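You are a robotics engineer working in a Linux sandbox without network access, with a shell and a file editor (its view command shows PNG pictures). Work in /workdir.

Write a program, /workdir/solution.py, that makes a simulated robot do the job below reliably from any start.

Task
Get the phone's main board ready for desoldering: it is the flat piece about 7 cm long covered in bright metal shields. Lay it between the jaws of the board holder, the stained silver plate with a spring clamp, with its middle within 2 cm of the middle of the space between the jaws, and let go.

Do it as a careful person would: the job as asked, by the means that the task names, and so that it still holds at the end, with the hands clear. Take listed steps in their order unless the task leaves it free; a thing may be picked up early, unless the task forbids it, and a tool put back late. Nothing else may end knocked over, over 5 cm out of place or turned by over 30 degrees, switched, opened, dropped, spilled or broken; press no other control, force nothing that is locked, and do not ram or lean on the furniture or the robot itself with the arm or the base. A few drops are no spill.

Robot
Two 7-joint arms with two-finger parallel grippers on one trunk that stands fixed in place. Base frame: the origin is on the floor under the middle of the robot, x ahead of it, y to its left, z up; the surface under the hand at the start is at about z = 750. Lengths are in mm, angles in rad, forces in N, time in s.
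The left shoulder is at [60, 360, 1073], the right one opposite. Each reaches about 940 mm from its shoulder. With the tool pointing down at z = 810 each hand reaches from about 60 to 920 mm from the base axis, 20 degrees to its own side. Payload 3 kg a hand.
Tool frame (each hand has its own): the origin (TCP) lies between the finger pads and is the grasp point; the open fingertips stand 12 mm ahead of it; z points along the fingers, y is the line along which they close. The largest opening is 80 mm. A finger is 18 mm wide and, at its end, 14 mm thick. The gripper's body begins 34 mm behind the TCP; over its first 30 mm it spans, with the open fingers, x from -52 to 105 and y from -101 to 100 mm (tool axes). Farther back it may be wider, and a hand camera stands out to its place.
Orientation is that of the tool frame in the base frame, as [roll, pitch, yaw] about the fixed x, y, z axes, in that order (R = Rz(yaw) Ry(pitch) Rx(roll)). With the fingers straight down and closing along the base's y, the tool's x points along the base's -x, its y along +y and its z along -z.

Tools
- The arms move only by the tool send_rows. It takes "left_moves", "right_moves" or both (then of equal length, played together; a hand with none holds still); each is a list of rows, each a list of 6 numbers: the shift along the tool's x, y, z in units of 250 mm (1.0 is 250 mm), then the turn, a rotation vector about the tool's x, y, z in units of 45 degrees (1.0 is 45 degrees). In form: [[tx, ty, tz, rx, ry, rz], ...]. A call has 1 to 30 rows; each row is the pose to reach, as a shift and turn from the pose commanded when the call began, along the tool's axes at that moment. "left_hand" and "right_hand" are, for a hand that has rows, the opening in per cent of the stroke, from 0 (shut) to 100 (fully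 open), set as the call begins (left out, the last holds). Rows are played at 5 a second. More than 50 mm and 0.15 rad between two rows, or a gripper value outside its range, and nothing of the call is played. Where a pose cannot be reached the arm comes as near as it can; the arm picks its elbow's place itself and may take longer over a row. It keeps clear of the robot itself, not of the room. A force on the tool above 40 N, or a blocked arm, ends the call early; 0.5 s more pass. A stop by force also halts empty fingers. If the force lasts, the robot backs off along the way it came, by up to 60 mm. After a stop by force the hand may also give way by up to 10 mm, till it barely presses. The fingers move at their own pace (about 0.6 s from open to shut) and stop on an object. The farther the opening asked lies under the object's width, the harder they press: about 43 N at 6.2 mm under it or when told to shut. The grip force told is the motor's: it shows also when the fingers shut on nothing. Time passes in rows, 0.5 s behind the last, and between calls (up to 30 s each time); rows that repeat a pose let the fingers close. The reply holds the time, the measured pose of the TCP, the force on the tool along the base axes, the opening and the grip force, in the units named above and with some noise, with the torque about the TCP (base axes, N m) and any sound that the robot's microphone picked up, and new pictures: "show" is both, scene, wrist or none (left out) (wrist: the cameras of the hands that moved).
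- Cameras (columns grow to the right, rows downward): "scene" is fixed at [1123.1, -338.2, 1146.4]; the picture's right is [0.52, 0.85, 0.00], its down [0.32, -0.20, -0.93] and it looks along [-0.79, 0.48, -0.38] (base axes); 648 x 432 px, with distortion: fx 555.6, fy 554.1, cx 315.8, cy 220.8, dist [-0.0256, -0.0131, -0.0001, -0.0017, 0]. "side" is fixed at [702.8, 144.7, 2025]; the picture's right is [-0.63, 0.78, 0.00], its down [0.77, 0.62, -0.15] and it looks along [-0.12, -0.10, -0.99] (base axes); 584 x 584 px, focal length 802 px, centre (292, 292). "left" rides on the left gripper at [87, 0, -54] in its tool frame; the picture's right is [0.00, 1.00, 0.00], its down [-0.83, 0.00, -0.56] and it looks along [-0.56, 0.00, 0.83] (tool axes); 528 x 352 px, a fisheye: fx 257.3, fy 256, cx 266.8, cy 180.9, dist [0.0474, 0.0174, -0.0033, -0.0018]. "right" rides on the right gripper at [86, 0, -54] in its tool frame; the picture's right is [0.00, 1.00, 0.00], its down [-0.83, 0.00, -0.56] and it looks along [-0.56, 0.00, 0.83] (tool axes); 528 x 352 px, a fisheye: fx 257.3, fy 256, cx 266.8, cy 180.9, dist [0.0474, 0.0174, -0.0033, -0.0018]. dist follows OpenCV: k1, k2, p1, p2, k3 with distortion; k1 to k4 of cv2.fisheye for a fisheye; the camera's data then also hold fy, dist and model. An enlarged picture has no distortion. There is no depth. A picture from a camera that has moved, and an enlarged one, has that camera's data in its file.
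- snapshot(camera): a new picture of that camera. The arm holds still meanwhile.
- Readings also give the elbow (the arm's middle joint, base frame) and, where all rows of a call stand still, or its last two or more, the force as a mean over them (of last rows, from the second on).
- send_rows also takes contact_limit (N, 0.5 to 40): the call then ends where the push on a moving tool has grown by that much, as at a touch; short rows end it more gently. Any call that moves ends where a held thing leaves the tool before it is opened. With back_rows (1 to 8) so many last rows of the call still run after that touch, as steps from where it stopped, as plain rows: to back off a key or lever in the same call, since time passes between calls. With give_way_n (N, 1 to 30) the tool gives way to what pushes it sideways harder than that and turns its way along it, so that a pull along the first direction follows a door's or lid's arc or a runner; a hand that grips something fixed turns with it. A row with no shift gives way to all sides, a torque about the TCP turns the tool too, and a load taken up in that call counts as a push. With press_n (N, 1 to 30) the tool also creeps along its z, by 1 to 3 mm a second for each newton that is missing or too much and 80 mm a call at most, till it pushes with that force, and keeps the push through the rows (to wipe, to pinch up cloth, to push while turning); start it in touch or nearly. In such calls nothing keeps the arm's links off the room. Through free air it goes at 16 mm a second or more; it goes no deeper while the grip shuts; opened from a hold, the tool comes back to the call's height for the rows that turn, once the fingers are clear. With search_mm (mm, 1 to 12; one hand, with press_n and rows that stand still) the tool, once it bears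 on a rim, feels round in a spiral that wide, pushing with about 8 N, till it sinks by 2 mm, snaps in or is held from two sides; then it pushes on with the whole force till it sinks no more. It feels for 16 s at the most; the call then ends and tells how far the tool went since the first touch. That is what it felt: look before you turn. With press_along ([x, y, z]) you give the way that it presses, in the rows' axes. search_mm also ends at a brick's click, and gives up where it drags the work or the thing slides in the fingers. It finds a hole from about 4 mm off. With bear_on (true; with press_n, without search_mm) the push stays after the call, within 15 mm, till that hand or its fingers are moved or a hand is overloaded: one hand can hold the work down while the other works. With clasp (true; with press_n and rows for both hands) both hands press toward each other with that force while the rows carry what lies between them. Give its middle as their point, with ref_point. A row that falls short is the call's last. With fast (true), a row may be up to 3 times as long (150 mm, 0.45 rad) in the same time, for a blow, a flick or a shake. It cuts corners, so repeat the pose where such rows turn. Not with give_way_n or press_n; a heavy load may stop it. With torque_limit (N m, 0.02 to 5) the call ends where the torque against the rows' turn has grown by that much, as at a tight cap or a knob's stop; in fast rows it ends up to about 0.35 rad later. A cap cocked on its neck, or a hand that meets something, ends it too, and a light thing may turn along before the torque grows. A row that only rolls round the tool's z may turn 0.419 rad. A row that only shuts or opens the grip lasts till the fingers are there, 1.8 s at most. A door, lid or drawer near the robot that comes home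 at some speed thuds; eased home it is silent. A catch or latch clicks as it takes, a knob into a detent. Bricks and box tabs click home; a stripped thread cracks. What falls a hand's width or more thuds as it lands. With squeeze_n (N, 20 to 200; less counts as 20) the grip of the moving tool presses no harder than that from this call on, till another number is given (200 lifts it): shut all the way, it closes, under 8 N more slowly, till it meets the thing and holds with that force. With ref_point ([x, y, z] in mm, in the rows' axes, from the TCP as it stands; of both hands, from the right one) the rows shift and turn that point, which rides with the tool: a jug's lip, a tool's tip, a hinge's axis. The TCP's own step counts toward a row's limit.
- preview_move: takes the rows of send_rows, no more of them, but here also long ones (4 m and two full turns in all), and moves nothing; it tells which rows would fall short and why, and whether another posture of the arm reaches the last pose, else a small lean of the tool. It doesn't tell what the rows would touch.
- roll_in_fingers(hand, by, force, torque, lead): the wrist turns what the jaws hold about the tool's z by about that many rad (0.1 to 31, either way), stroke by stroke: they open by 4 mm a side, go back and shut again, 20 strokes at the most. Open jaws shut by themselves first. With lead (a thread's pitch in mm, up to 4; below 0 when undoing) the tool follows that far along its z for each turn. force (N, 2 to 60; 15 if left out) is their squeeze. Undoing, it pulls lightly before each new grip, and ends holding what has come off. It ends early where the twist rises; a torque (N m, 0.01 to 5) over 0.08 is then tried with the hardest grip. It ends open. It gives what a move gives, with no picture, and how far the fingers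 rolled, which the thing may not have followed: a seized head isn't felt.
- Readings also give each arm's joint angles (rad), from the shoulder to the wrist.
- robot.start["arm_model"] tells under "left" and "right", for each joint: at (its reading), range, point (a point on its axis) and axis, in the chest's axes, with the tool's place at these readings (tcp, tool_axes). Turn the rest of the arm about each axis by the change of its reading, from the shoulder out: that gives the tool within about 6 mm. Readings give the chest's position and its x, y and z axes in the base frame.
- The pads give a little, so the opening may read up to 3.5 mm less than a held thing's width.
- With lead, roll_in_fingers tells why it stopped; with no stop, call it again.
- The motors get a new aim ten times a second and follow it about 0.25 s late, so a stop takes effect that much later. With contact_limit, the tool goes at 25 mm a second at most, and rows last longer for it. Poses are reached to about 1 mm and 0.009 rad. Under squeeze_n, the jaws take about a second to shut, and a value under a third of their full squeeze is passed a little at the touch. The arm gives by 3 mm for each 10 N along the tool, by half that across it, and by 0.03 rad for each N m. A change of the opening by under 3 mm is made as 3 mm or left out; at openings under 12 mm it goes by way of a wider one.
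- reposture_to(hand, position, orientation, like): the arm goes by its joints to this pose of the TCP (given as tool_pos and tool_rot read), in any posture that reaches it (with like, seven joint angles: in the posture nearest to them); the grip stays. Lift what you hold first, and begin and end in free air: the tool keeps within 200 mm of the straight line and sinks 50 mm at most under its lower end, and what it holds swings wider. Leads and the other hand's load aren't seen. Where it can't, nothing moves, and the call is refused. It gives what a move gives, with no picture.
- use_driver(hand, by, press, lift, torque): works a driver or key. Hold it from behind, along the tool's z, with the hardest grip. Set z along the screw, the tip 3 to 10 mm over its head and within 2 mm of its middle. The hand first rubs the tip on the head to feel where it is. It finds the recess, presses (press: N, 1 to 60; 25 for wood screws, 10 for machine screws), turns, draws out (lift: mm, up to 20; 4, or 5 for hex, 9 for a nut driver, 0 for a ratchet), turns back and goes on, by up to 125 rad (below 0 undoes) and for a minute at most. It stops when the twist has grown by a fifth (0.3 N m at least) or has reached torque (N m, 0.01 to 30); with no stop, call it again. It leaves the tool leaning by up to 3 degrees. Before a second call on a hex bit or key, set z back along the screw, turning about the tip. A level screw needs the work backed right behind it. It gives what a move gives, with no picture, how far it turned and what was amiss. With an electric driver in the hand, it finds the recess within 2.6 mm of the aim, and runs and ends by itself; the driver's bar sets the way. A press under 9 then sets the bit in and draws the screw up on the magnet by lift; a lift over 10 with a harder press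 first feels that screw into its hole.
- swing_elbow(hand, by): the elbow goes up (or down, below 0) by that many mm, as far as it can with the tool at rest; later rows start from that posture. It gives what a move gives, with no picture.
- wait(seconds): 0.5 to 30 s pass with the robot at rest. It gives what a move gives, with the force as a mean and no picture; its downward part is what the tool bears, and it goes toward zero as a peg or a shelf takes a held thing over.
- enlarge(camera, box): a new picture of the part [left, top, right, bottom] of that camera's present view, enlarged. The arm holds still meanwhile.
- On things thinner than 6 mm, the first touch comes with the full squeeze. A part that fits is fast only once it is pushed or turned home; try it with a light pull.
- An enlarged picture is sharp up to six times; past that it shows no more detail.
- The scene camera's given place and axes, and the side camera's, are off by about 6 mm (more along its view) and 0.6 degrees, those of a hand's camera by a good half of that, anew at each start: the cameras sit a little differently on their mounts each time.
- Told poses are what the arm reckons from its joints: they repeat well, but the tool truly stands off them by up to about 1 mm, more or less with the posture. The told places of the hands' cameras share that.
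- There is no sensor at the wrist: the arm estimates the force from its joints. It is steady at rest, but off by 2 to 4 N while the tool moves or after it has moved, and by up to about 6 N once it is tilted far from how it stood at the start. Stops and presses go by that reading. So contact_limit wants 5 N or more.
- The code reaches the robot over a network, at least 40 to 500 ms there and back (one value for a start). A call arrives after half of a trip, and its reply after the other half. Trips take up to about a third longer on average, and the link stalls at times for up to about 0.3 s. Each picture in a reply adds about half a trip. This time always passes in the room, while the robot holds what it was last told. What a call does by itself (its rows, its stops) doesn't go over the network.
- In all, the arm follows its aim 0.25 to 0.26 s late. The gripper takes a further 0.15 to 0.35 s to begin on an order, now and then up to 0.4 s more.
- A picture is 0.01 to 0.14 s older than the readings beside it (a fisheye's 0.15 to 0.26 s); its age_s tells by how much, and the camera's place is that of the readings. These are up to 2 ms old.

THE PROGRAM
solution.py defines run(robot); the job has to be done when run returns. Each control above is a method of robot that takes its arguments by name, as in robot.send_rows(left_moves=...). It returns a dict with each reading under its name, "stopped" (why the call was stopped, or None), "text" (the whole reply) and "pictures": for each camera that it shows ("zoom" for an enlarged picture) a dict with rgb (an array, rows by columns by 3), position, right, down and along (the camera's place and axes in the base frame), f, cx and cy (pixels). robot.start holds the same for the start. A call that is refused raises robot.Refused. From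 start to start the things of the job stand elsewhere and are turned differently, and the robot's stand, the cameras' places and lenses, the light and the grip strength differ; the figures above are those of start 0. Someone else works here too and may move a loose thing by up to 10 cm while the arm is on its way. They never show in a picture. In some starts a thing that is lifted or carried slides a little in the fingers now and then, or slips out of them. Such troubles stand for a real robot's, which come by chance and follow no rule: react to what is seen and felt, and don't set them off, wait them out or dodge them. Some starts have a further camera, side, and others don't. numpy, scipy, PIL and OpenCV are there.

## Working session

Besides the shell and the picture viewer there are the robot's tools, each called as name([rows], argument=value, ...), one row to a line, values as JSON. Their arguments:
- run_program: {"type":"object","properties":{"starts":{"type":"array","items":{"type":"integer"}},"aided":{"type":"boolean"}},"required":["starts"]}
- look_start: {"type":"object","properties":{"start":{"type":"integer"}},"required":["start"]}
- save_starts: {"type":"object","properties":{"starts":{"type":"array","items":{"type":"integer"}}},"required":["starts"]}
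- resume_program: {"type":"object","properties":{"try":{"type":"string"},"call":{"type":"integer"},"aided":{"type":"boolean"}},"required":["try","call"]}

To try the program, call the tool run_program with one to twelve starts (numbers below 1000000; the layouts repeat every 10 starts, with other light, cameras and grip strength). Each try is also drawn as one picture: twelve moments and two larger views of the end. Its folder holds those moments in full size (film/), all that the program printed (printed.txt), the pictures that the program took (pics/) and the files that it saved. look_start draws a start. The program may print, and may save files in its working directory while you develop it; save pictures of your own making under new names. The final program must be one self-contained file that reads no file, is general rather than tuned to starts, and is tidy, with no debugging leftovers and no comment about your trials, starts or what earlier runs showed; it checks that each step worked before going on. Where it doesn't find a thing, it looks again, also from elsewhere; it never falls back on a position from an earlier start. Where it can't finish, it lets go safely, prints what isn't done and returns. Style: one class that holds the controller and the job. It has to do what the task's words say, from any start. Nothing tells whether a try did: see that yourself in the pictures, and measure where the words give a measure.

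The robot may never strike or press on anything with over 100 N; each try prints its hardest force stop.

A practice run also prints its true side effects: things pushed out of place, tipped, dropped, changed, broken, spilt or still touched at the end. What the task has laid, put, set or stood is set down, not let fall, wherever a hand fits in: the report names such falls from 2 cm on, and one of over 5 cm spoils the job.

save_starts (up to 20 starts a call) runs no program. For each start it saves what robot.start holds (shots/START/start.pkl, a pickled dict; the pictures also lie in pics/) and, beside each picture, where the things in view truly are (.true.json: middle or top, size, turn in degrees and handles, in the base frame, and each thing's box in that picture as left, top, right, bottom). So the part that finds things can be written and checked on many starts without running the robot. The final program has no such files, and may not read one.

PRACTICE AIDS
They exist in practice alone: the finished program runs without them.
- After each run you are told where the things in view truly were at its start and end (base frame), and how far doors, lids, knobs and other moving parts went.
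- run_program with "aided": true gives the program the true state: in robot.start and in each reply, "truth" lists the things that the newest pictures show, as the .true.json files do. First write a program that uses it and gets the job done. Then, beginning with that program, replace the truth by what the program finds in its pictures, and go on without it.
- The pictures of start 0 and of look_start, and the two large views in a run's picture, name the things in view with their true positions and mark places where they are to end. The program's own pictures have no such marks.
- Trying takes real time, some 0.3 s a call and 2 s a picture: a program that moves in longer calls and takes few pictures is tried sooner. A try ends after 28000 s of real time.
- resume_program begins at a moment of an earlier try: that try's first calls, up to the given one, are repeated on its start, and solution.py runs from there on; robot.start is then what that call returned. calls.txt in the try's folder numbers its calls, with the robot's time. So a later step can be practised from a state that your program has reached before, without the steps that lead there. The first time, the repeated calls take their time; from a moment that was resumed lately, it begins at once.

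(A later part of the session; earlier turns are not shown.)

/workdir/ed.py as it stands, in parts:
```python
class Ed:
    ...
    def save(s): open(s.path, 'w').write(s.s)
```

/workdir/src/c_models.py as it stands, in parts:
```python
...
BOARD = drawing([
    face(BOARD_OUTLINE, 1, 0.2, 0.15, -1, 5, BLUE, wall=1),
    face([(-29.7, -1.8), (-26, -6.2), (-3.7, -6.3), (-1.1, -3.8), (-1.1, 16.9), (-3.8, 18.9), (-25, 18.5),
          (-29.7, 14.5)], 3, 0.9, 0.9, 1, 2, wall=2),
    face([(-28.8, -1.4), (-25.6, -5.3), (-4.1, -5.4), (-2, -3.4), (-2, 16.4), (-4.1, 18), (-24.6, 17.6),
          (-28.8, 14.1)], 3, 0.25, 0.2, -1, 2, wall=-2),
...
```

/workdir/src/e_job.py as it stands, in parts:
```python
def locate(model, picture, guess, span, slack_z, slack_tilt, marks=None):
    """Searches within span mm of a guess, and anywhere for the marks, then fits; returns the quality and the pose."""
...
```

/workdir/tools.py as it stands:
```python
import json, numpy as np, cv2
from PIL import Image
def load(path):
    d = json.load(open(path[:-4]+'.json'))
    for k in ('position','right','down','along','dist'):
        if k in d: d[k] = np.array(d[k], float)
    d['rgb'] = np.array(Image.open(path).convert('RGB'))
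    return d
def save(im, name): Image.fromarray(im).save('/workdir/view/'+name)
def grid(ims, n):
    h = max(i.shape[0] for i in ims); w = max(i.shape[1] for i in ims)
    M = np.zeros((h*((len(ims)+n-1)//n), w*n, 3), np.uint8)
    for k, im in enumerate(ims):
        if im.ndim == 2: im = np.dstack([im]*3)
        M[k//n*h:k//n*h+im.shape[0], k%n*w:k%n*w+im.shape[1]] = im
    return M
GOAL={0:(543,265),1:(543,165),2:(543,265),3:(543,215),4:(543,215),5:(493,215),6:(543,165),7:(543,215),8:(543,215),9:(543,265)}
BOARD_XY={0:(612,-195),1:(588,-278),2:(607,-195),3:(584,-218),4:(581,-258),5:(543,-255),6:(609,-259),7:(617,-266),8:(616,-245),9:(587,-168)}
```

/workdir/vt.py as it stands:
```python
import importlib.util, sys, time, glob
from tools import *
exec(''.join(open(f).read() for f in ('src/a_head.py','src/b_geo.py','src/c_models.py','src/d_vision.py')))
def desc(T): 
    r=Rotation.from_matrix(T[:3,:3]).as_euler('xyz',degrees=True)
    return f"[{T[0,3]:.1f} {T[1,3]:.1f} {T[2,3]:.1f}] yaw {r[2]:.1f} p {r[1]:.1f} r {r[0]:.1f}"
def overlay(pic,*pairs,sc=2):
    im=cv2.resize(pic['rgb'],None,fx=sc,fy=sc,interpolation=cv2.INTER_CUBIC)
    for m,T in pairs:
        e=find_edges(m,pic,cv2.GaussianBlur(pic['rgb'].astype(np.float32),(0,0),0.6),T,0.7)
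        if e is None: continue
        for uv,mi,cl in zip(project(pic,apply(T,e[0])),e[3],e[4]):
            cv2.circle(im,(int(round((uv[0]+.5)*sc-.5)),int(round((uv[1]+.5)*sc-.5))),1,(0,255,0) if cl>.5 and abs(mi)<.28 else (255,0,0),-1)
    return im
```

```bash
cd /workdir && cat src/a_head.py src/b_geo.py src/c_models.py src/d_vision.py
```

```text
"""Seat a phone's main board between the jaws of a spring board holder.

Lengths are in mm, angles in rad. A pose is a 4 x 4 matrix. Board and holder are
found by fitting drawings of them to the pictures of the hand cameras.
"""
from collections import namedtuple

import cv2
import numpy as np
from scipy.optimize import least_squares
from scipy.spatial.transform import Rotation


# ---------------------------------------------------------------- geometry

def pose_of(x=0.0, y=0.0, z=0.0, yaw=0.0, pitch=0.0, roll=0.0):
    pose = np.eye(4)
    pose[:3, :3] = Rotation.from_euler("xyz", [roll, pitch, yaw]).as_matrix()
    pose[:3, 3] = x, y, z
    return pose


def apply(pose, points):
    return np.asarray(points, float) @ pose[:3, :3].T + pose[:3, 3]


def shifted(pose, by):
    """The pose moved along the base axes."""
    return pose_of(*by) @ pose


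def at_height(pose, z):
    return shifted(pose, (0, 0, z - pose[2, 3]))


def between(a, b):
    """Pose b in the axes of pose a."""
    return np.linalg.inv(a) @ b


def gap(a, b):
    """The distance and the angle between two poses."""
    step = between(a, b)
    return np.linalg.norm(step[:3, 3]), Rotation.from_matrix(step[:3, :3]).magnitude()


def line(a, b, step):
    """Poses on the way from a to b, step mm apart at the most and with a turn to match."""
    distance, angle = gap(a, b)
    count = int(max(distance / step, angle / min(0.12, step / 60))) + 1
    shift, turn = between(a, b)[:3, 3], Rotation.from_matrix(between(a, b)[:3, :3]).as_rotvec()
    return [a @ pose_of(*shift * i / count, *Rotation.from_rotvec(turn * i / count).as_euler("xyz")[::-1])
            for i in range(1, count + 1)]


def yaw_of(pose):
    return float(np.arctan2(pose[1, 0], pose[0, 0]))


def tilt_of(pose):
    return float(np.arccos(min(1.0, abs(pose[2, 2]))))


def wrap(angle):
    return (angle + np.pi) % (2 * np.pi) - np.pi


def project(picture, points):
    """Pixel positions of base-frame points."""
    ray = np.asarray(points, float) - picture["position"]
    x, y, z = (ray @ np.asarray(picture[axis]) for axis in ("right", "down", "along"))
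    k = picture.get("dist")
    if picture.get("model") == "fisheye":
        radius = np.hypot(x, y) + 1e-9
        angle = np.arctan2(radius, z)
        scale = angle * np.polyval([*k[3::-1], 1], angle ** 2) / radius
    else:
        scale = 1 / np.maximum(z, 1e-3)
        if k is not None:
            scale = scale * np.polyval([k[1], k[0], 1], np.minimum((x * x + y * y) * scale ** 2, 1.5))
    return np.stack([picture["cx"] + picture["f"] * x * scale,
                     picture["cy"] + picture.get("fy", picture["f"]) * y * scale], -1)


def in_view(picture, pixels):
    rows, columns = picture["rgb"].shape[:2]
    return np.all((pixels > 1) & (pixels < (columns - 2, rows - 2)), -1)


def sample(image, pixels):
    pixels = np.clip(pixels, -9, 9999).astype(np.float32)
    return cv2.remap(image, pixels[..., 0], pixels[..., 1], cv2.INTER_LINEAR, borderMode=cv2.BORDER_REPLICATE)


# ---------------------------------------------------------------- drawings

RED, BLUE = 0, 2


def box(x, y, length, width):
    return [(x + i * length / 2, y + j * width / 2) for i, j in ((-1, -1), (1, -1), (1, 1), (-1, 1))]


def disc(x, y, radius):
    return [(x + radius * np.cos(a), y + radius * np.sin(a)) for a in np.arange(0.5, 8) * np.pi / 4]


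def face(outline, z, red, blue, contrast, reach, channel=RED, wall=0.0):
    """A flat face of a thing, its outline anticlockwise.

    red and blue are its tones. contrast is 1 or -1 where it is brighter or darker than its
    surroundings in the given channel, 0 where it may be either. reach is how far off its
    edges can be told from their neighbours (0: they are not used). wall is its side's height.
    """
    return dict(outline=np.array(outline, float), z=z, tones=(red, blue), contrast=contrast,
                reach=reach, channel=channel, wall=wall)


def drawing(faces, rim_red, rim_blue, plane, spacing):
    """A thing's faces with points along their edges; rim_* are the tones around it (None: any)."""
    edges = []
    for f in faces:
        if not f["reach"]:
            continue
        for a, b in zip(f["outline"], np.roll(f["outline"], -1, 0)):
            length = np.linalg.norm(b - a)
            count = max(1, int(length / spacing))
            normal = (b - a)[::-1] * (1, -1) / length
            edges += [(*(a + (b - a) * (i + 0.5) / count), f["z"], *normal, 0,
                       f["contrast"], f["reach"], f["channel"], f["wall"]) for i in range(count)]
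    edges = np.array(edges)
    return dict(faces=faces, rim=(rim_red, rim_blue), plane=plane, spacing=spacing, points=edges[:, :3],
                normals=edges[:, 3:6], contrast=edges[:, 6], reach=edges[:, 7],
                channel=edges[:, 8].astype(int), wall=edges[:, 9])


# The board: origin in the middle of its underside, x along it, the tabs toward -y.
BOARD_OUTLINE = [(-30.9, -13.9), (-26.7, -14), (-25, -7), (-6.4, -7.2), (-6.5, -19.1), (10.3, -19.6), (11, -7.2),
                 (19.1, -7.3), (19.2, -19.4), (25.8, -19.8), (28.2, -13.3), (26.6, -7.3), (30.9, -7.2),
                 (30.9, 19.6), (-21.8, 19.7), (-30.9, 17.8)]
SHIELD_HOLES = (
    [disc(4.3, y, 0.5) for y in (-2.7, 2.8, 8.3)] + [disc(11, y, 0.5) for y in (0.9, 5.2)]
    + [disc(x, y, 0.5) for x in (8.2, 10.4, 12.6, 22.1, 24.35, 26.6) for y in (-1.3, 7.4)]
    + [box(x, 2.8, 1.75, 1.15) for x in (7.55, 10.35, 13.1, 22.05, 24.55, 27.05)]
    + [box(x, y, 0.75, 1.85) for x in (14.6, 17.35) for y in (-2.75, 0, 5.5, 8.25)])
BOARD = drawing([
    face(BOARD_OUTLINE, 1, 0.2, 0.15, -1, 5, BLUE, wall=1),
    face([(-29.7, -1.8), (-26, -6.2), (-3.7, -6.3), (-1.1, -3.8), (-1.1, 16.9), (-3.8, 18.9), (-25, 18.5),
          (-29.7, 14.5)], 3, 0.9, 0.9, 1, 2, wall=2),
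    face([(-28.8, -1.4), (-25.6, -5.3), (-4.1, -5.4), (-2, -3.4), (-2, 16.4), (-4.1, 18), (-24.6, 17.6),
          (-28.8, 14.1)], 3, 0.25, 0.2, -1, 2, wall=-2),
    face([(-25.4, 5.5), (-21.9, -2.6), (-18.4, -2.6), (-18.4, 12.6), (-14.9, 14.4), (-14.9, 17.3), (-18.9, 14.4),
          (-25.4, 16.4), (-25.4, 12.9), (-23.9, 12.5)], 2, 0.9, 0.9, 1, 3, wall=1),
    face(box(-9.3, 4.9, 12.4, 12.4), 1, 0.55, 0.5, 1, 0),
    face(box(-9.3, 4.9, 8, 8), 1, 0.35, 0.15, -1, 0),
    face([(1.1, 13), (23.4, 13), (25.7, 15.2), (25.2, 19.1), (1.9, 19.1)], 3, 0.9, 0.9, 1, 3, wall=2),
    face(box(15.33, 2.8, 27.75, 18.4), 3, 0.9, 0.9, 1, 3, wall=2),
    *(face(hole, 3, 0.2, 0.2, -1, 1) for hole in SHIELD_HOLES),
], None, 0.65, plane=2.5, spacing=1.5)

# The holder: origin on its plate midway between the jaws, x toward the sprung jaw.
HOLDER = drawing([
    face([(-28, -40.3), (76, -40.3), (79.5, -37), (79.5, 37), (76, 40.3), (-28, 40.3)], 0, 0.8, 0.8, 1, 6, wall=3),
    face(box(-31, 0, 6, 80.6), 0, 0.7, 0.7, 1, 0),
    *(face(disc(x, y, r), 0, 0.6, 0.58, -1, 0) for x, y, r in ((3, -3, 17), (-21, 28, 9), (-21, -27, 9))),
    face(box(-36.45, 0, 6.5, 73.6), 6.7, 0.8, 0.8, 0, 2),
    *(face(box(-36.35, y, 11.7, 5.7), 11.9, 0.7, 0.7, 0, 1) for y in (-0.25, 11.65)),
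    *(face(disc(20.4, y, 2.3), 0, 0.15, 0.3, -1, 4) for y in (-32.9, 32.9)),
    face([(52.5, 25.3), (62.5, 26), (64.8, 28.5), (67, 26.5), (77.1, 26.9), (77.5, 39.6), (52.4, 39.5)],
         0, 0.2, 0.2, -1, 6),
], 0.15, None, plane=0, spacing=2.5)


# ---------------------------------------------------------------- finding a drawing in a picture

def template(model, yaw, resolution):
    """For each of the red and blue channels: the drawing seen from above, and its mask."""
    fine, rim = 4, 5
    half = int(max(np.abs(f["outline"]).max() for f in model["faces"]) * 1.2 / resolution + rim)
    size = (2 * half + 1) * fine
    turn = pose_of(yaw=yaw)[:2, :2]
    tones, inside = np.zeros((size, size, 2), np.float32), np.zeros((size, size), np.uint8)
    for f in model["faces"]:
        corners = np.round((f["outline"] @ turn.T * fine / resolution + (size - 1) / 2) * 8).astype(np.int32)
        cv2.fillPoly(tones, [corners], f["tones"], shift=3)
        cv2.fillPoly(inside, [corners], 1, shift=3)
    around = cv2.distanceTransform(1 - inside, cv2.DIST_L2, 3) < rim * fine / resolution
    layers = []
    for i, rim_tone in enumerate(model["rim"]):
        tone = np.where(inside, tones[..., i], 0.4 if rim_tone is None else rim_tone)
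        mask = inside if rim_tone is None else around
        tone, mask = (cv2.resize(a.astype(np.float32), (2 * half + 1,) * 2, interpolation=cv2.INTER_AREA)
                      for a in (tone, mask))
        layers.append((cv2.GaussianBlur(tone, (0, 0), 0.7), mask))
    return layers


def search(model, picture, plane, extent, yaws, resolution, count):
    """The most likely poses of a thing lying in a plane, within extent (x, y) of the plane's origin."""
    templates = [template(model, yaw, resolution) for yaw in yaws]
    half = templates[0][0][0].shape[0] // 2
    xs, ys = (np.arange(-(int(e / resolution) + half), int(e / resolution) + half + 1) * resolution for e in extent)
    fine = np.meshgrid(*((v[:, None] + np.array([-0.25, 0.25]) * resolution).ravel() for v in (xs, ys)))
    pixels = project(picture, apply(plane, np.dstack([*fine, np.full_like(fine[0], model["plane"])])))
    view = np.dstack([sample(picture["rgb"], pixels) / 255, in_view(picture, pixels)]).astype(np.float32)
    view = cv2.GaussianBlur(cv2.resize(view, (len(xs), len(ys)), interpolation=cv2.INTER_AREA), (0, 0), 0.7)
    channels = [np.ascontiguousarray(view[..., c]) for c in (RED, BLUE)]
    scores = []
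    for layers in templates:
        score = 0
        for image, (tone, mask) in zip(channels, layers):
            weight = mask / mask.sum()
            tone = tone - (tone * weight).sum()
            mean, square, product = (cv2.matchTemplate(a, b, cv2.TM_CCORR) for a, b in
                                     ((image, weight), (image * image, weight), (image, tone * weight)))
            score = score + product / np.sqrt((np.abs(square - mean ** 2) + 4e-4) * (tone ** 2 * weight).sum()) / 2
        scores.append(score * view[half:-half, half:-half, 3])
    scores = np.array(scores)
    grid_x, grid_y = np.meshgrid(xs[half:-half], ys[half:-half])
    poses = []
    for _ in range(count):
        turn, row, column = np.unravel_index(scores.argmax(), scores.shape)
        x, y = grid_x[row, column], grid_y[row, column]
        poses.append((float(scores[turn, row, column]), plane @ pose_of(x, y, yaw=yaws[turn])))
        near = np.hypot(grid_x - x, grid_y - y) < 20
        scores[(np.abs(wrap(np.asarray(yaws) - yaws[turn])) < 0.8)[:, None, None] & near] = -1
    return poses


def find_edges(model, picture, image, pose, reach):
    """Looks up to reach mm across each of the drawing's visible edges for that edge in the picture.

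    Returns the edge points (the thing's axes), where they were seen (pixels), the picture's
    directions across them, their misses (mm) and how clear each is (0 to 1).
    """
    points, normals = model["points"].copy(), model["normals"]
    eye = apply(np.linalg.inv(pose), picture["position"]) - points
    wall_shows = model["wall"] * (eye * normals).sum(1) / np.abs(eye[:, 2])
    dark_wall = (wall_shows > 0) & (model["wall"] > 0) & (model["contrast"] < 0)
    points[dark_wall, 2] -= model["wall"][dark_wall]
    used = (model["reach"] >= reach) & (dark_wall | (wall_shows < 0.25))
    used &= in_view(picture, project(picture, apply(pose, points)))
    points, normals, contrast, channel = points[used], normals[used], model["contrast"][used], model["channel"][used]
    if len(points) < 20:
        return None
    along = np.cross([0, 0, 1], normals)
    steps = np.linspace(-reach, reach, 25)
    profile = 0
    for side in (-0.15, 0, 0.15):
        line = (points + side * min(reach, 2) * along)[:, None] + steps[:, None] * normals[:, None]
        profile = profile + sample(image, project(picture, apply(pose, line)))[np.arange(len(points)), :, channel] / 3
    fall = profile[:, :-4] + profile[:, 1:-3] - profile[:, 3:-1] - profile[:, 4:]
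    fall = np.where(contrast[:, None] == 0, np.abs(fall), fall * contrast[:, None]) / 2
    fall /= profile.mean(1, keepdims=True) + 20
    steps = steps[2:-2]
    best = (fall * np.exp(-0.5 * (steps / reach) ** 2))[:, 1:-1].argmax(1) + 1
    before, peak, after = (fall[np.arange(len(best)), best + i] for i in (-1, 0, 1))
    miss = steps[best] + (steps[1] - steps[0]) * np.clip((after - before) / (4 * peak - 2 * (before + after) + 1e-6), -1, 1)
    clear = np.clip(peak / 0.12 - 0.25, 0, 1) * (peak >= np.maximum(before, after) * 0.97)
    seen = project(picture, apply(pose, points + miss[:, None] * normals))
    tangent = project(picture, apply(pose, points + miss[:, None] * normals + along)) - seen
    across = tangent[:, ::-1] * (1, -1) / np.linalg.norm(tangent, axis=1, keepdims=True)
    return points, seen, across, miss, clear


def fit(model, picture, guess, widest, slack_z, slack_tilt):
    """Refines a pose on edges up to widest mm off; height and tilt are held to the guess with the given slack.

    Returns the share of the edges that were found in place, and the pose.
    """
    image = picture["rgb"].astype(np.float32)
    pixel = np.linalg.norm(guess[:3, 3] - picture["position"]) / picture["f"]
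    slack = np.array([20, 20, slack_z, 0.3, slack_tilt, slack_tilt])
    change = np.zeros(6)
    finest = max(0.7, 3 * pixel)
    for reach in (max(r, finest) for r in (4, 3, 2, 2, 1, 1, 0.7, 0.7) if r <= widest):
        edges = find_edges(model, picture, cv2.GaussianBlur(image, (0, 0), max(0.6, reach / pixel / 8)),
                           guess @ pose_of(*change), reach)
        if edges is None:
            return 0.0, guess
        points, seen, across, miss, clear = edges

        def errors(c):
            off = ((project(picture, apply(guess @ pose_of(*c), points)) - seen) * across).sum(1) * pixel / (reach / 7)
            return np.r_[clear * off / (1 + off * off) ** 0.25, c / slack]

        change = least_squares(errors, change, loss="soft_l1", x_scale=[1, 1, 1, .02, .02, .02], max_nfev=12).x
    return float(np.mean(clear * (np.abs(miss) < finest / 2.5))), guess @ pose_of(*change)



def features(picture):
    """Pixel positions of the small details in an enlarged picture, and their looks."""
    grey = cv2.cvtColor(picture["rgb"], cv2.COLOR_RGB2GRAY)
    spots, looks = cv2.SIFT_create(contrastThreshold=0.02).detectAndCompute(grey, None)
    return np.array([spot.pt for spot in spots]).reshape(-1, 2), looks


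def camera_pose(picture):
    pose = pose_of(*picture["position"])
    pose[:3, :3] = np.transpose([picture[axis] for axis in ("right", "down", "along")])
    return pose


def marks_of(model, picture, pose):
    """The details on a flat thing of known pose: their places on it, and their looks."""
    pixels, looks = features(picture)
    camera = between(pose @ pose_of(z=model["plane"]), camera_pose(picture))
    rays = np.c_[(pixels - (picture["cx"], picture["cy"])) / picture["f"], np.ones(len(pixels))] @ camera[:3, :3].T
    places = camera[:3, 3] - rays * camera[2, 3] / rays[:, 2:]
    outline = model["faces"][0]["outline"].astype(np.float32)
    inside = np.array([cv2.pointPolygonTest(outline, (x, y), False) > 0 for x, y, _ in places])
    return places[inside], looks[inside]


def recognise(model, marks, picture):
    """The poses, however steep, that a flat thing may have by where its marks show in a picture."""
    pixels, looks = features(picture)
    if len(pixels) < 10:
        return []
    matches = {a.trainIdx: a.queryIdx for a, b in cv2.BFMatcher().knnMatch(marks[1], looks, k=2)
               if a.distance < 0.85 * b.distance}
    if len(matches) < 8:
        return []
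    places, pixels = marks[0][list(matches.values())], pixels[list(matches)]
    agree = cv2.findHomography(places[:, :2], pixels, cv2.RANSAC, 5)[1].ravel() > 0
    if agree.sum() < 8:
        return []
    lens = np.array([[picture["f"], 0, picture["cx"]], [0, picture["f"], picture["cy"]], [0, 0, 1]])
    _, turns, shifts, _ = cv2.solvePnPGeneric(places[agree], pixels[agree], lens, None, flags=cv2.SOLVEPNP_IPPE)
    return [camera_pose(picture) @ pose_of(*shift.ravel(), *Rotation.from_rotvec(turn.ravel()).as_euler("xyz")[::-1])
            @ pose_of(z=-model["plane"]) for turn, shift in zip(turns, shifts)
            if np.isfinite([turn, shift]).all() and 40 < shift[2, 0] < 400]
```

```bash
cd /workdir && cat dev.py x3.py mk.sh s.sh n.sh ed.py
```

```text
def _fmt(v):
    if isinstance(v, np.ndarray) and v.shape == (4, 4):
        r = Rotation.from_matrix(v[:3, :3]).as_euler('xyz', degrees=True)
        return f"[{v[0,3]:.1f} {v[1,3]:.1f} {v[2,3]:.1f} y{r[2]:.1f} p{r[1]:.1f} r{r[0]:.1f}]"
    if isinstance(v, np.ndarray): return str(np.round(v, 1))
    if isinstance(v, (float, np.floating)): return f"{v:.2f}"
    return str(v)

def _note(self, *what):
    extra = ''
    t = self.reply.get('truth')
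    if t and what[0] in ('lag', 'seated', 'width', 'grip', 'see_board'):
        for x in t:
            if x['name'] == 'phone main board': extra += f" B{x['centre']} y{x['yaw']} t{x['tilt']} {x['foot_top_z']}"
            if x['name'] == 'holder jaw': extra += f" jaw {x['now']}"
            if x['name'] == 'board holder': extra += f" H{x['centre']} y{x['yaw']}"
    with open('notes.txt', 'a') as f:
        print(f"{self.reply['time']:.1f} {self.hand[0]}", *map(_fmt, what), extra, file=f)
BoardSeater.note = _note
_send = BoardSeater.send
def _send2(self, poses, opening=None, **o):
    r = _send(self, poses, opening, **o)
    if r: self.note('STOP', r, self.measured(), self.reply[self.hand + '_wrist_force'], self.reply[self.hand + '_grip_width'], self.reply.get('sound'))
    return r
BoardSeater.send = _send2
import pickle
_locate = locate
_n = [0]
def locate(model, picture, guess, *a):
    r = _locate(model, picture, guess, *a)
    if picture is not None:
        _n[0] += 1
        with open('locate.pkl', 'ab') as f:
            pickle.dump(('BOARD' if model is BOARD else 'HOLDER', {k: v for k, v in picture.items() if k != 'rgb'}, cv2.imencode('.png', picture['rgb'])[1], guess, a, r), f)
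    return r
def _works(self, step):
    try: step()
    except (RuntimeError, self.robot.Refused) as e:
        self.note('FAIL', step.__name__, str(e)[:60]); print(step.__name__, e); return False
    return True
BoardSeater.works = _works


import random
ATTEMPTS = 40
N_DROPS = 6
def _truth(reply):
    for x in reply.get('truth') or []:
        if x['name'] == 'phone main board':
            return x
_snap = BoardSeater.snapshot
def _enter(self):
    self.n = getattr(self, 'n', 0) + 1
    if self.n == 1: self.rng = random.Random(int(self.robot.start['pictures']['right']['rgb'].sum()))
    if self.n > N_DROPS: return _enter0(self)
    r = self.rng
    dy = r.uniform(*RANGE)
    x = self.lane[0] + r.uniform(-5, 5)
    a, b = (self.crosswise(x, self.lane[1] + dy + d, CARRY_Z) for d in (-90, 30))
    self.move(self.crosswise(x, min(a[1, 3], self.aim[self.hand][1, 3]), CARRY_Z), a, step=45)
    self.send(line(a, b, 41), opening=60)
    self.send([self.aim[self.hand]] * 2, opening=0)
    self.note('DROP', self.n, dy)
    raise RuntimeError('dropped')
_enter0 = BoardSeater.enter
BoardSeater.enter = _enter
RANGE = (-240, -90)
_fb = BoardSeater.find_board
def _find(self):
    try: _fb(self)
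    except RuntimeError:
        self.lost = getattr(self, 'lost', 0) + 1
        if self.lost > 1: raise SystemExit
        raise
BoardSeater.find_board = _find
#!/bin/bash
cd /workdir; cat src/*.py $@ > solution.py; python -m py_compile solution.py
#!/bin/bash
# compact story of a run
grep -E "${2:-DROP|FAIL|width|costs|way|seated}" /workdir/runs/$1/notes.txt | grep -v "FAIL attempt dropped" | sed -E 's/ H\[.*//; s/ jaw.*//; s/\.[0-9]+//g; s/ +/ /g; s/FAIL attempt //; s/a finger has come down on something/HIGH/; s/the fingers have not closed on the board.s edges/MISS/; s/stopped in //; s/\((left|right) hand\): //; s/the held thing left the tool.*/LEFT/; s/^[0-9]+ [lr] (way|HIGH|MISS|width)/\1/; s/(width [0-9]+) \[[^]]*\]/\1/' | awk '{ if ($0 ~ /^(way|HIGH|MISS|width)/) printf " %s", $0; else printf "\n%s", $0 } END {print ""}' | cut -c1-${3:-170}
#!/bin/bash
# n.sh RUNDIR [pattern] [lines] [width]
grep -E "${2:-.}" /workdir/runs/$1/notes.txt | sed -E 's/the commanded pose[^[]*//; s/\(the readings are from after the stop\); //; s/the force on the tool changed by as much as was asked/touch/; s/the force on the tool passed its limit at//; s/stopped in //; s/ \((left|right) hand\)//; s/\.0([], ])/\1/g; s/ H\[.*//' | head -${3:-100} | cut -c1-${4:-150}
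class Ed:
    def __init__(s, path='src/e_job.py'): s.path = path; s.s = open(path).read()
    def rep(s, a, b, new):
        i = s.s.index(a); j = s.s.index(b, i) if b else len(s.s)
        s.s = s.s[:i] + new + s.s[j:]
    def sub(s, a, b):
        assert a in s.s, a
        s.s = s.s.replace(a, b)
    def save(s): open(s.path, 'w').write(s.s)
```

```bash
cd /workdir && for r in 020_start7 020_start3 020_start9; do echo == $r; grep -E "DROP|costs" runs/$r/notes.txt | awk '/DROP/{d=$0; n=0; next} {if (d!="" && n<1) {print d, "|", $0; n++}}' | sed -E 's/^[0-9.]+ [lr] //; s/ +/ /g' | cut -c1-150; done; ls runs/020_start7 runs/020_start7/pics | head -20; cat top.py
```

```text
== 020_start7
DROP 1 -211.68 | 60.8 r costs [0, 1] [31.9 28.9] [547.8 -34.2 770.5 y-46.2 p16.9 r4.8] 
DROP 2 -189.42 | 282.8 r costs [0, 1] [25. 23.] [546.9 -37.1 769.6 y126.3 p-15.8 r-3.5] 
DROP 3 -179.67 | 543.9 r costs [0, 1] [46.1 45.6] [528.9 -50.7 757.5 y-47.8 p-5.2 r4.9] 
DROP 4 -177.86 | 613.8 r costs [0, 1] [28. 22.] [544.5 -37.7 758.9 y-37.6 p-9.7 r-0.2] 
DROP 5 -178.27 | 671.3 r costs [0, 1] [18.5 15. ] [543.8 -22.7 757.8 y-50.3 p-7.8 r-0.3] 
DROP 6 -138.66 | 728.6 r costs [0, 1] [67.4 66.4] [546.2 37.4 760.1 y-34.0 p-3.8 r-14.2] 
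== 020_start3
DROP 1 -104.78 | 56.3 r costs [0, 1] [64. 64.5] [534.8 66.8 762.6 y-48.0 p7.3 r7.2] 
DROP 2 -149.57 | 150.8 r costs [0, 1] [45.1 47.6] [544.0 28.1 759.1 y166.4 p2.6 r11.6] 
DROP 3 -138.00 | 330.5 r costs [0, 1] [29.2 28.7] [533.0 97.8 760.2 y137.2 p11.3 r4.2] 
DROP 4 -137.28 | 410.8 r costs [0, 1] [78.4 75.4] [543.0 2.6 762.7 y-8.6 p-2.9 r-23.8] 
DROP 5 -148.99 | 576.1 r costs [0, 1] [71.2 82.2] [535.2 7.0 760.2 y-44.9 p0.4 r-20.9] 
DROP 6 -157.00 | 900.0 r costs [0, 1] [45.3 45.8] [529.9 -11.9 761.6 y-39.8 p0.4 r-26.3] 
== 020_start9
DROP 1 -107.11 | 94.0 l costs [0, 1] [85. 83.] [530.0 117.1 761.3 y-77.3 p9.0 r-9.9] 
DROP 2 -120.78 | 303.4 l costs [0, 1] [0.5 0.5] [532.2 101.0 754.1 y-42.1 p0.5 r-1.9] 
DROP 3 -191.42 | 345.0 l costs [0, 1] [50.9 54.9] [527.5 1.0 767.1 y-48.7 p18.6 r16.5] 
DROP 4 -213.93 | 562.9 l costs [0, 1] [31.4 33.9] [529.4 -5.0 757.7 y-44.5 p-4.9 r4.6] 
DROP 5 -194.76 | 705.6 l costs [0, 1] [49.3 44.3] [527.7 22.7 763.1 y-100.5 p16.2 r6.2] 
DROP 6 -185.53 | 767.6 l costs [0, 1] [24.8 25.3] [534.9 8.9 757.8 y-65.5 p-3.5 r8.0] 
runs/020_start7:
calls.txt
film
film.png
locate.pkl
notes.txt
pics
printed.txt
solution.py

runs/020_start7/pics:
000_left.json
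000_left.png
000_right.json
000_right.png
000_scene.json
000_scene.png
000_side.json
000_side.png
003_left.json
from vt import *
def top(pic, gx, gy, z=757, sc=2):
    ys=np.arange(gy+90,gy-600,-1/sc); xs=np.arange(gx+210,gx-120,-1/sc)
    Y,X=np.meshgrid(ys,xs)
    im=sample(pic['rgb'],project(pic,np.dstack([X,Y,np.full_like(X,z)]))).copy()
    for dx in range(-100,201,50):
        r=int((210-dx)*sc); cv2.line(im,(0,r),(im.shape[1],r),(255,255,0) if dx else (255,0,0),1); cv2.putText(im,str(dx),(2,r-2),0,.45,(255,255,0))
    for dy in range(0,-601,-100):
        c=int((90-dy)*sc); cv2.line(im,(c,0),(c,12),(255,255,0),1); cv2.putText(im,str(dy),(c+2,22),0,.45,(255,255,0))
    return im
if __name__=='__main__':
    save(top(load('shots/0/pics/000_side.png'),543,265,sc=1.8),'a.png')
```

View /workdir/start0/pics/000_side.png

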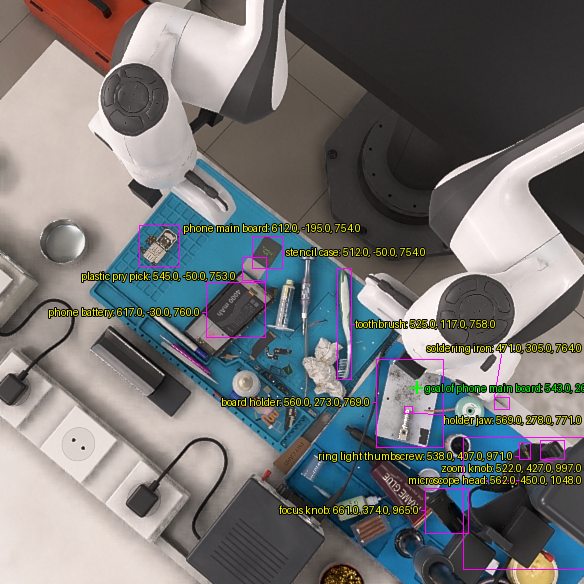

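```bash
cd /workdir && cat vt.py | head -30 && python top.py && ls view | head
```

```text
import importlib.util, sys, time, glob
from tools import *
exec(''.join(open(f).read() for f in ('src/a_head.py','src/b_geo.py','src/c_models.py','src/d_vision.py')))
def desc(T): 
    r=Rotation.from_matrix(T[:3,:3]).as_euler('xyz',degrees=True)
    return f"[{T[0,3]:.1f} {T[1,3]:.1f} {T[2,3]:.1f}] yaw {r[2]:.1f} p {r[1]:.1f} r {r[0]:.1f}"
def overlay(pic,*pairs,sc=2):
    im=cv2.resize(pic['rgb'],None,fx=sc,fy=sc,interpolation=cv2.INTER_CUBIC)
    for m,T in pairs:
        e=find_edges(m,pic,cv2.GaussianBlur(pic['rgb'].astype(np.float32),(0,0),0.6),T,0.7)
        if e is None: continue
        for uv,mi,cl in zip(project(pic,apply(T,e[0])),e[3],e[4]):
            cv2.circle(im,(int(round((uv[0]+.5)*sc-.5)),int(round((uv[1]+.5)*sc-.5))),1,(0,255,0) if cl>.5 and abs(mi)<.28 else (255,0,0),-1)
    return im
a.png
b.png
h.png
m_left.png
m_right.png
m_scene.png
m_side.png
ms.png
```

View /workdir/view/a.png

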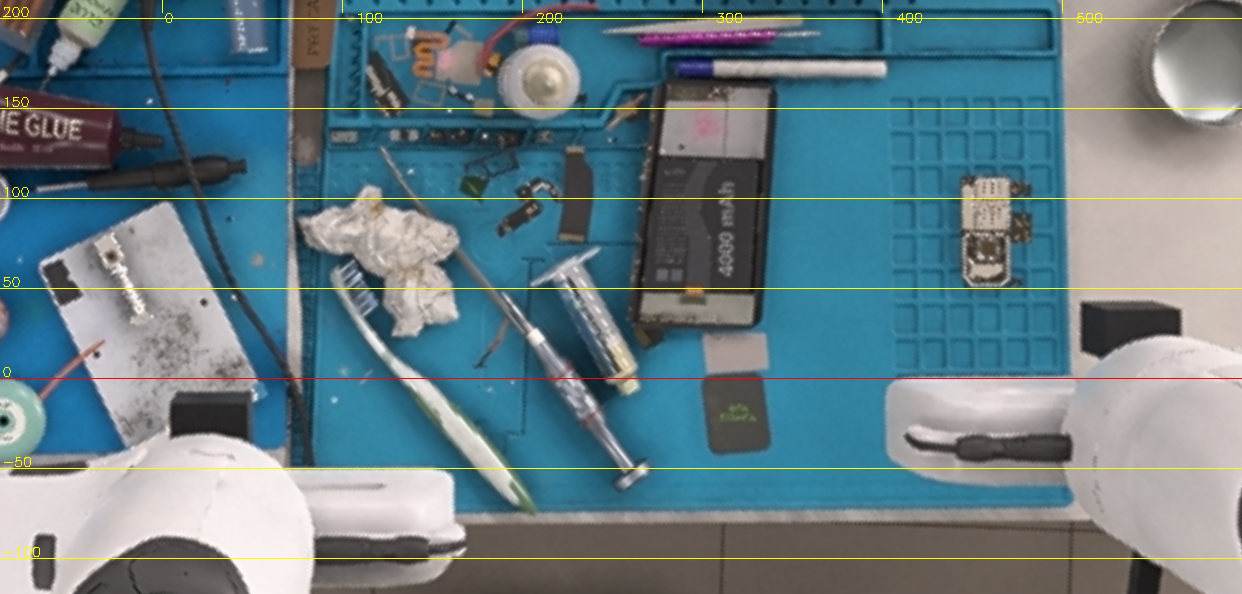

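```bash
cd /workdir && grep -B3 "not seen in the hand" runs/0{18,19,20}_*/notes.txt | sed -E 's/ H\[.*//; s/ jaw.*//' | cut -c1-190 | head -50; cat pics.py
```

```text
runs/019_start4/notes.txt-189.7 r way 2 
runs/019_start4/notes.txt-200.9 r width 60.60 [531.6 7.9 769.0 y101.6 p-0.1 r-0.3]  B[532.0, 6.0, 764.0] y-79.0 t20 [753.0, 774.0]
runs/019_start4/notes.txt-200.9 r grip 0.05 [-6.2 9.0 -9.1 y-73.4 p7.1 r-14.2]  B[532.0, 6.0, 764.0] y-79.0 t20 [753.0, 774.0]
runs/019_start4/notes.txt:200.9 r FAIL attempt the board is not seen in the hand 
--
runs/019_start4/notes.txt-226.1 r way 2 
runs/019_start4/notes.txt-237.4 r width 61.10 [529.7 8.9 768.1 y100.2 p-0.3 r-0.2]  B[530.0, 7.0, 763.0] y-81.0 t21 [753.0, 773.0]
runs/019_start4/notes.txt-237.4 r grip 0.06 [-14.2 1.8 -2.8 y-99.1 p-4.7 r-23.5]  B[530.0, 7.0, 763.0] y-81.0 t21 [753.0, 773.0]
runs/019_start4/notes.txt:237.4 r FAIL attempt the board is not seen in the hand 
--
runs/019_start4/notes.txt-262.6 r way 2 
runs/019_start4/notes.txt-273.9 r width 61.10 [527.9 10.7 768.0 y98.9 p-0.4 r-0.2]  B[529.0, 6.0, 762.0] y-81.0 t21 [753.0, 770.0]
runs/019_start4/notes.txt-273.9 r grip 0.14 [-9.5 -1.2 -6.8 y-89.8 p0.2 r-20.3]  B[529.0, 6.0, 762.0] y-81.0 t21 [753.0, 770.0]
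runs/019_start4/notes.txt:273.9 r FAIL attempt the board is not seen in the hand 
--
runs/019_start4/notes.txt-299.6 r way 2 
runs/019_start4/notes.txt-311.0 r width 61.10 [526.5 10.4 768.2 y99.2 p0.2 r-0.1]  B[527.0, 5.0, 762.0] y-81.0 t20 [754.0, 770.0]
runs/019_start4/notes.txt-311.0 r grip 0.18 [-8.4 -1.1 -7.2 y-90.1 p0.1 r-20.4]  B[527.0, 5.0, 762.0] y-81.0 t20 [754.0, 770.0]
runs/019_start4/notes.txt:311.0 r FAIL attempt the board is not seen in the hand 
--
runs/019_start4/notes.txt-336.9 r way 2 
runs/019_start4/notes.txt-348.4 r width 61.10 [524.3 10.0 768.4 y99.4 p-0.1 r-0.2]  B[525.0, 6.0, 762.0] y-82.0 t21 [753.0, 770.0]
runs/019_start4/notes.txt-348.4 r grip 0.16 [-7.7 -1.1 -8.1 y-91.8 p0.6 r-20.1]  B[525.0, 6.0, 762.0] y-82.0 t21 [753.0, 770.0]
runs/019_start4/notes.txt:348.4 r FAIL attempt the board is not seen in the hand 
--
runs/019_start4/notes.txt-384.0 r see_board 0.53 [527.0 4.4 760.3 y6.7 p-0.1 r-19.9]  B[526.0, 8.0, 761.0] y-83.0 t20 [753.0, 769.0]
runs/019_start4/notes.txt-393.0 r width 61.30 [525.9 9.4 767.5 y96.7 p-0.3 r-0.1]  B[526.0, 8.0, 761.0] y-82.0 t19 [753.0, 769.0]
runs/019_start4/notes.txt-393.0 r grip 0.16 [-5.0 -1.3 -7.4 y-89.1 p-1.0 r-18.6]  B[526.0, 8.0, 761.0] y-82.0 t19 [753.0, 769.0]
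runs/019_start4/notes.txt:393.0 r FAIL attempt the board is not seen in the hand 
--
runs/020_start3/notes.txt-56.3 r way 0 
runs/020_start3/notes.txt-67.0 r width 23.50 [538.6 66.1 775.0 y-48.1 p-0.1 r0.3]  B[533.0, 63.0, 765.0] y-141.0 t26 [752.0, 779.0]
runs/020_start3/notes.txt-67.0 r grip 0.20 [-23.8 -8.3 9.5 y178.9 p-71.5 r152.7]  B[533.0, 63.0, 765.0] y-141.0 t26 [752.0, 779.0]
runs/020_start3/notes.txt:67.0 r FAIL attempt the board is not seen in the hand 
--
runs/020_start3/notes.txt-621.0 r STOP stopped in row 10 (right hand): the force on the tool changed by as much as was asked; the commanded pose now lies on the row's line, as far along as t
runs/020_start3/notes.txt-626.6 r width 60.90 [541.7 11.6 770.8 y46.3 p0.0 r-0.2]  B[540.0, 9.0, 762.0] y-132.0 t22 [753.0, 771.0]
runs/020_start3/notes.txt-626.6 r grip 0.10 [-6.5 -5.8 -10.5 y-82.1 p4.4 r-18.0]  B[540.0, 9.0, 762.0] y-132.0 t22 [753.0, 771.0]
runs/020_start3/notes.txt:626.6 r FAIL attempt the board is not seen in the hand 
--
runs/020_start3/notes.txt-966.2 r see_board 0.62 [537.9 -4.8 761.0 y-47.7 p0.3 r-23.8]  B[540.0, -2.0, 762.0] y-138.0 t23 [753.0, 771.0]
runs/020_start3/notes.txt-979.4 r width 61.20 [541.8 -1.5 767.5 y42.7 p0.1 r0.3]  B[541.0, -3.0, 762.0] y-137.0 t23 [753.0, 772.0]
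runs/020_start3/notes.txt-979.4 r grip 0.07 [0.1 -5.9 -8.9 y-82.8 p2.8 r-20.9]  B[541.0, -3.0, 762.0] y-137.0 t23 [753.0, 772.0]
runs/020_start3/notes.txt:979.4 r FAIL attempt the board is not seen in the hand 
import sys,glob
from tools import *
def at(run,times,size=400,n=3,kind='zoom'):
    L=[l.split() for l in open(f'runs/{run}/calls.txt') if l[0].isdigit()]
    T={int(l[0]):float(l[1]) for l in L}
    fs=glob.glob(f'runs/{run}/pics/*_{kind}.png'); ims=[]
    for t in times:
        f=min(fs,key=lambda f:abs(T.get(int(f.split('/')[-1].split('_')[0]),-1e3)-t))
        im=load(f)['rgb']; ims.append(cv2.resize(im,(size,size*im.shape[0]//im.shape[1]),interpolation=cv2.INTER_AREA)); print(f)
    save(grid(ims,n),'a.png')
if __name__=='__main__':
    at(sys.argv[1],[float(x) for x in sys.argv[2].split(',')],*[int(x) if x.isdigit() else x for x in sys.argv[3:]])
```

```bash
cd /workdir && python pics.py 020_start3 56.3,67,410.8,626.6,966.2,979.4 400 3
```

```text
runs/020_start3/pics/024_zoom.png
runs/020_start3/pics/033_zoom.png
runs/020_start3/pics/178_zoom.png
runs/020_start3/pics/268_zoom.png
runs/020_start3/pics/414_zoom.png
runs/020_start3/pics/428_zoom.png
```

View /workdir/view/a.png

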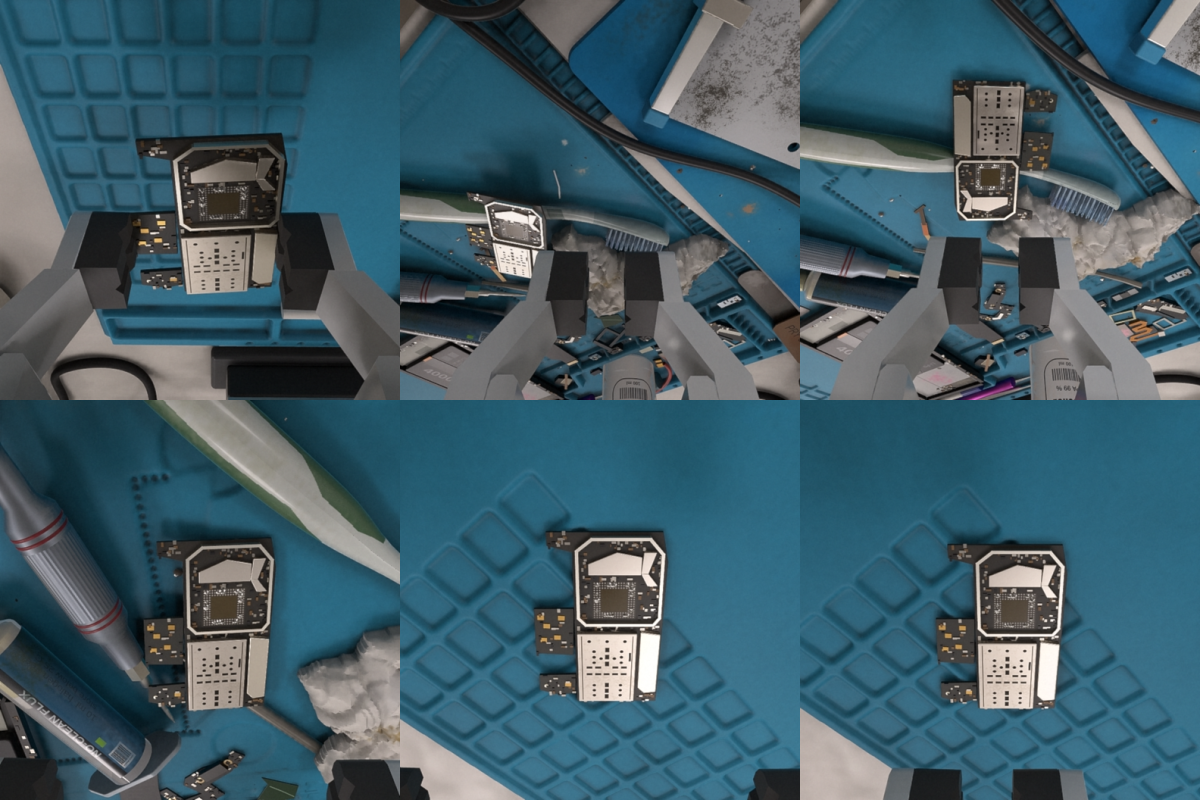

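```bash
cd /workdir && cat > lp.py <<'E'
from vt import *
import pickle
def recs(run):
    out=[]
    with open(f'runs/{run}/locate.pkl','rb') as f:
        while True:
            try: r=pickle.load(f)
            except EOFError: break
            kind,pic,png,guess,a,res=r
            pic=dict(pic,rgb=cv2.imdecode(png,1)); out.append((kind,pic,guess,a,res))
    return out
if __name__=='__main__':
    ims=[]
    for run in sys.argv[1:]:
        for i,(kind,pic,guess,a,res) in enumerate(recs(run)):
            if kind=='BOARD' and a[1]==2 and res[0]<0.4:
                print(run,i,round(res[0],2),desc(guess),desc(res[1]))
                ims.append(cv2.resize(overlay(pic,(BOARD,guess),sc=1),(400,400)))
    save(grid(ims[:6],3),'a.png')
E
python lp.py 020_start3 019_start4
```

```text
020_start3 7 0.2 [536.3 67.9 767.2] yaw -48.0 p 7.2 r 7.3 [516.5 78.3 784.4] yaw 131.7 p -71.3 r 151.7
020_start3 67 0.1 [537.8 7.7 760.0] yaw -43.7 p 0.1 r -19.7 [541.4 2.9 760.3] yaw -35.7 p 4.2 r -18.0
020_start3 104 0.07 [538.1 -4.9 761.2] yaw -47.2 p 0.4 r -23.8 [545.9 -5.7 758.6] yaw -40.1 p 3.1 r -21.0
019_start4 37 0.05 [532.5 3.4 761.6] yaw 11.4 p -0.1 r -23.1 [524.1 -0.0 759.8] yaw 28.2 p 6.7 r -14.2
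019_start4 47 0.06 [530.1 4.4 761.2] yaw 10.3 p -0.2 r -22.4 [530.4 -5.3 765.2] yaw 1.1 p -4.8 r -23.1
019_start4 57 0.14 [528.4 5.3 761.0] yaw 8.8 p -0.2 r -21.7 [530.5 1.6 761.1] yaw 9.1 p -0.0 r -19.9
019_start4 67 0.18 [527.4 4.5 760.6] yaw 9.0 p -0.1 r -21.9 [528.9 2.2 761.0] yaw 9.1 p 0.0 r -20.6
019_start4 77 0.16 [525.4 4.6 760.8] yaw 9.2 p -0.1 r -21.8 [526.6 2.6 760.3] yaw 7.6 p 0.4 r -20.0
019_start4 81 0.16 [526.9 4.4 760.3] yaw 6.7 p -0.1 r -19.9 [527.8 4.6 760.0] yaw 7.6 p -1.1 r -18.3
```

View /workdir/view/a.png

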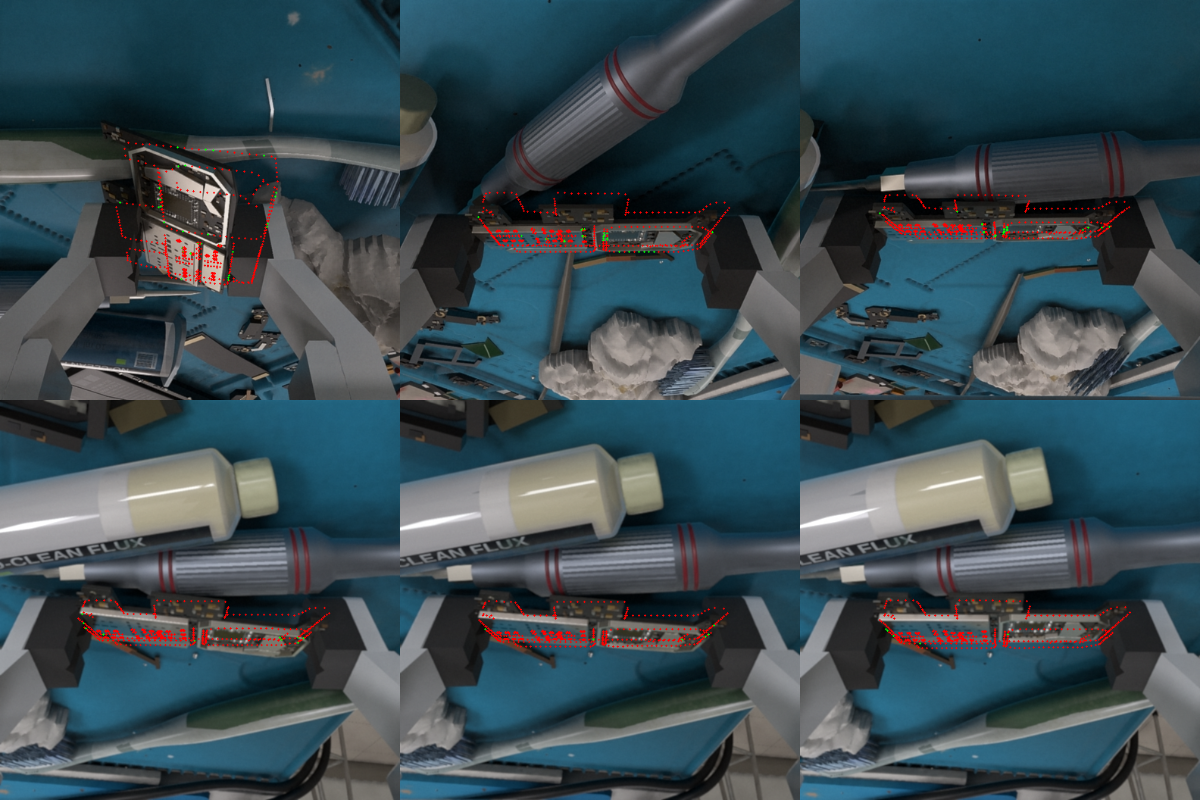

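```bash
cd /workdir && for r in runs/01[67]_* runs/020_*; do echo -n "$r: "; grep -A1 -E " width 3[78]" $r/notes.txt | grep " grip " | head -4 | sed -E 's/^[0-9.]+ ([lr]) grip [0-9.]+ \[([^ ]+) ([^ ]+) ([^ ]+) y([^ ]+).*/\1(\2,\3,\4,y\5)/' | tr '\n' ' '; echo; done; grep -B4 -A3 -E " width 0" runs/020_start9/notes.txt | head -12 | cut -c1-170
```

```text
runs/016_start3: 
runs/017_start11: r(-2.4,-1.3,-11.3,y0.1) 
runs/017_start12: r(-1.4,0.1,-12.7,y0.2) l(-2.4,-1.3,-8.7,y0.2) 
runs/017_start13: r(-2.1,3.2,-10.3,y0.9) r(-2.8,3.6,-11.0,y0.9) 
runs/017_start15: r(-2.5,2.8,-16.2,y1.0) r(-4.1,2.9,-11.5,y0.4) 
runs/017_start16: 
runs/017_start18: r(-2.3,0.9,-12.3,y0.5) 
runs/017_start19: l(-2.0,-1.9,-6.6,y0.5) 
runs/017_start21: r(-1.7,-0.9,-11.3,y0.1) 
runs/020_start3: r(-2.0,-3.0,-11.0,y0.9) r(3.5,-2.3,-9.0,y-179.7) r(3.1,-2.7,-10.6,y-179.9) r(-0.3,-2.6,-10.7,y1.5) 
runs/020_start7: r(-2.2,-1.7,-5.3,y0.7) r(2.5,-0.1,-12.8,y-179.6) r(-1.9,-0.5,-11.2,y0.5) r(-3.1,-1.3,-8.2,y-0.6) 
runs/020_start9: l(-2.2,-3.2,-15.3,y1.0) l(-1.9,-3.0,-12.2,y0.6) l(-2.1,-3.3,-10.5,y1.3) l(-2.1,-2.9,-10.5,y1.4) 
24.2 l see_board 0.80 [586.0 -171.5 750.2 y0.3 p0.2 r-0.2]  B[587.0, -168.0, 754.0] y-90.0 t0 [753.0, 756.0]
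24.2 l costs [0, 1] [0. 0.] [586.0 -171.5 750.2 y0.3 p0.2 r-0.2] 
24.2 l way 0 
33.0 l STOP stopped in row 19 (left hand): the force on the tool changed by as much as was asked; the commanded pose now lies on the row's line, as far along as the tool 
38.2 l width 0.00 [588.2 -172.1 768.3 y0.5 p-0.1 r-0.4]  B[588.0, -178.0, 754.0] y-90.0 t0 [753.0, 756.0]
38.2 l FAIL attempt the fingers have not closed on the board's edges 
45.5 l see_board 0.82 [587.1 -180.2 750.1 y0.2 p0.3 r-0.1]  B[588.0, -177.0, 754.0] y-90.0 t0 [753.0, 756.0]
48.1 l see_board 0.83 [587.0 -180.0 750.0 y0.3 p0.6 r-0.0]  B[588.0, -177.0, 754.0] y-90.0 t0 [753.0, 756.0]
--
199.9 l see_board 0.87 [552.3 103.9 754.3 y-76.7 p0.5 r-1.5]  B[555.0, 104.0, 755.0] y-167.0 t1 [753.0, 757.0]
199.9 l costs [1, 2] [17.5 35. ] [552.3 103.9 754.3 y-76.7 p0.5 r-1.5] 
199.9 l way 1 
```

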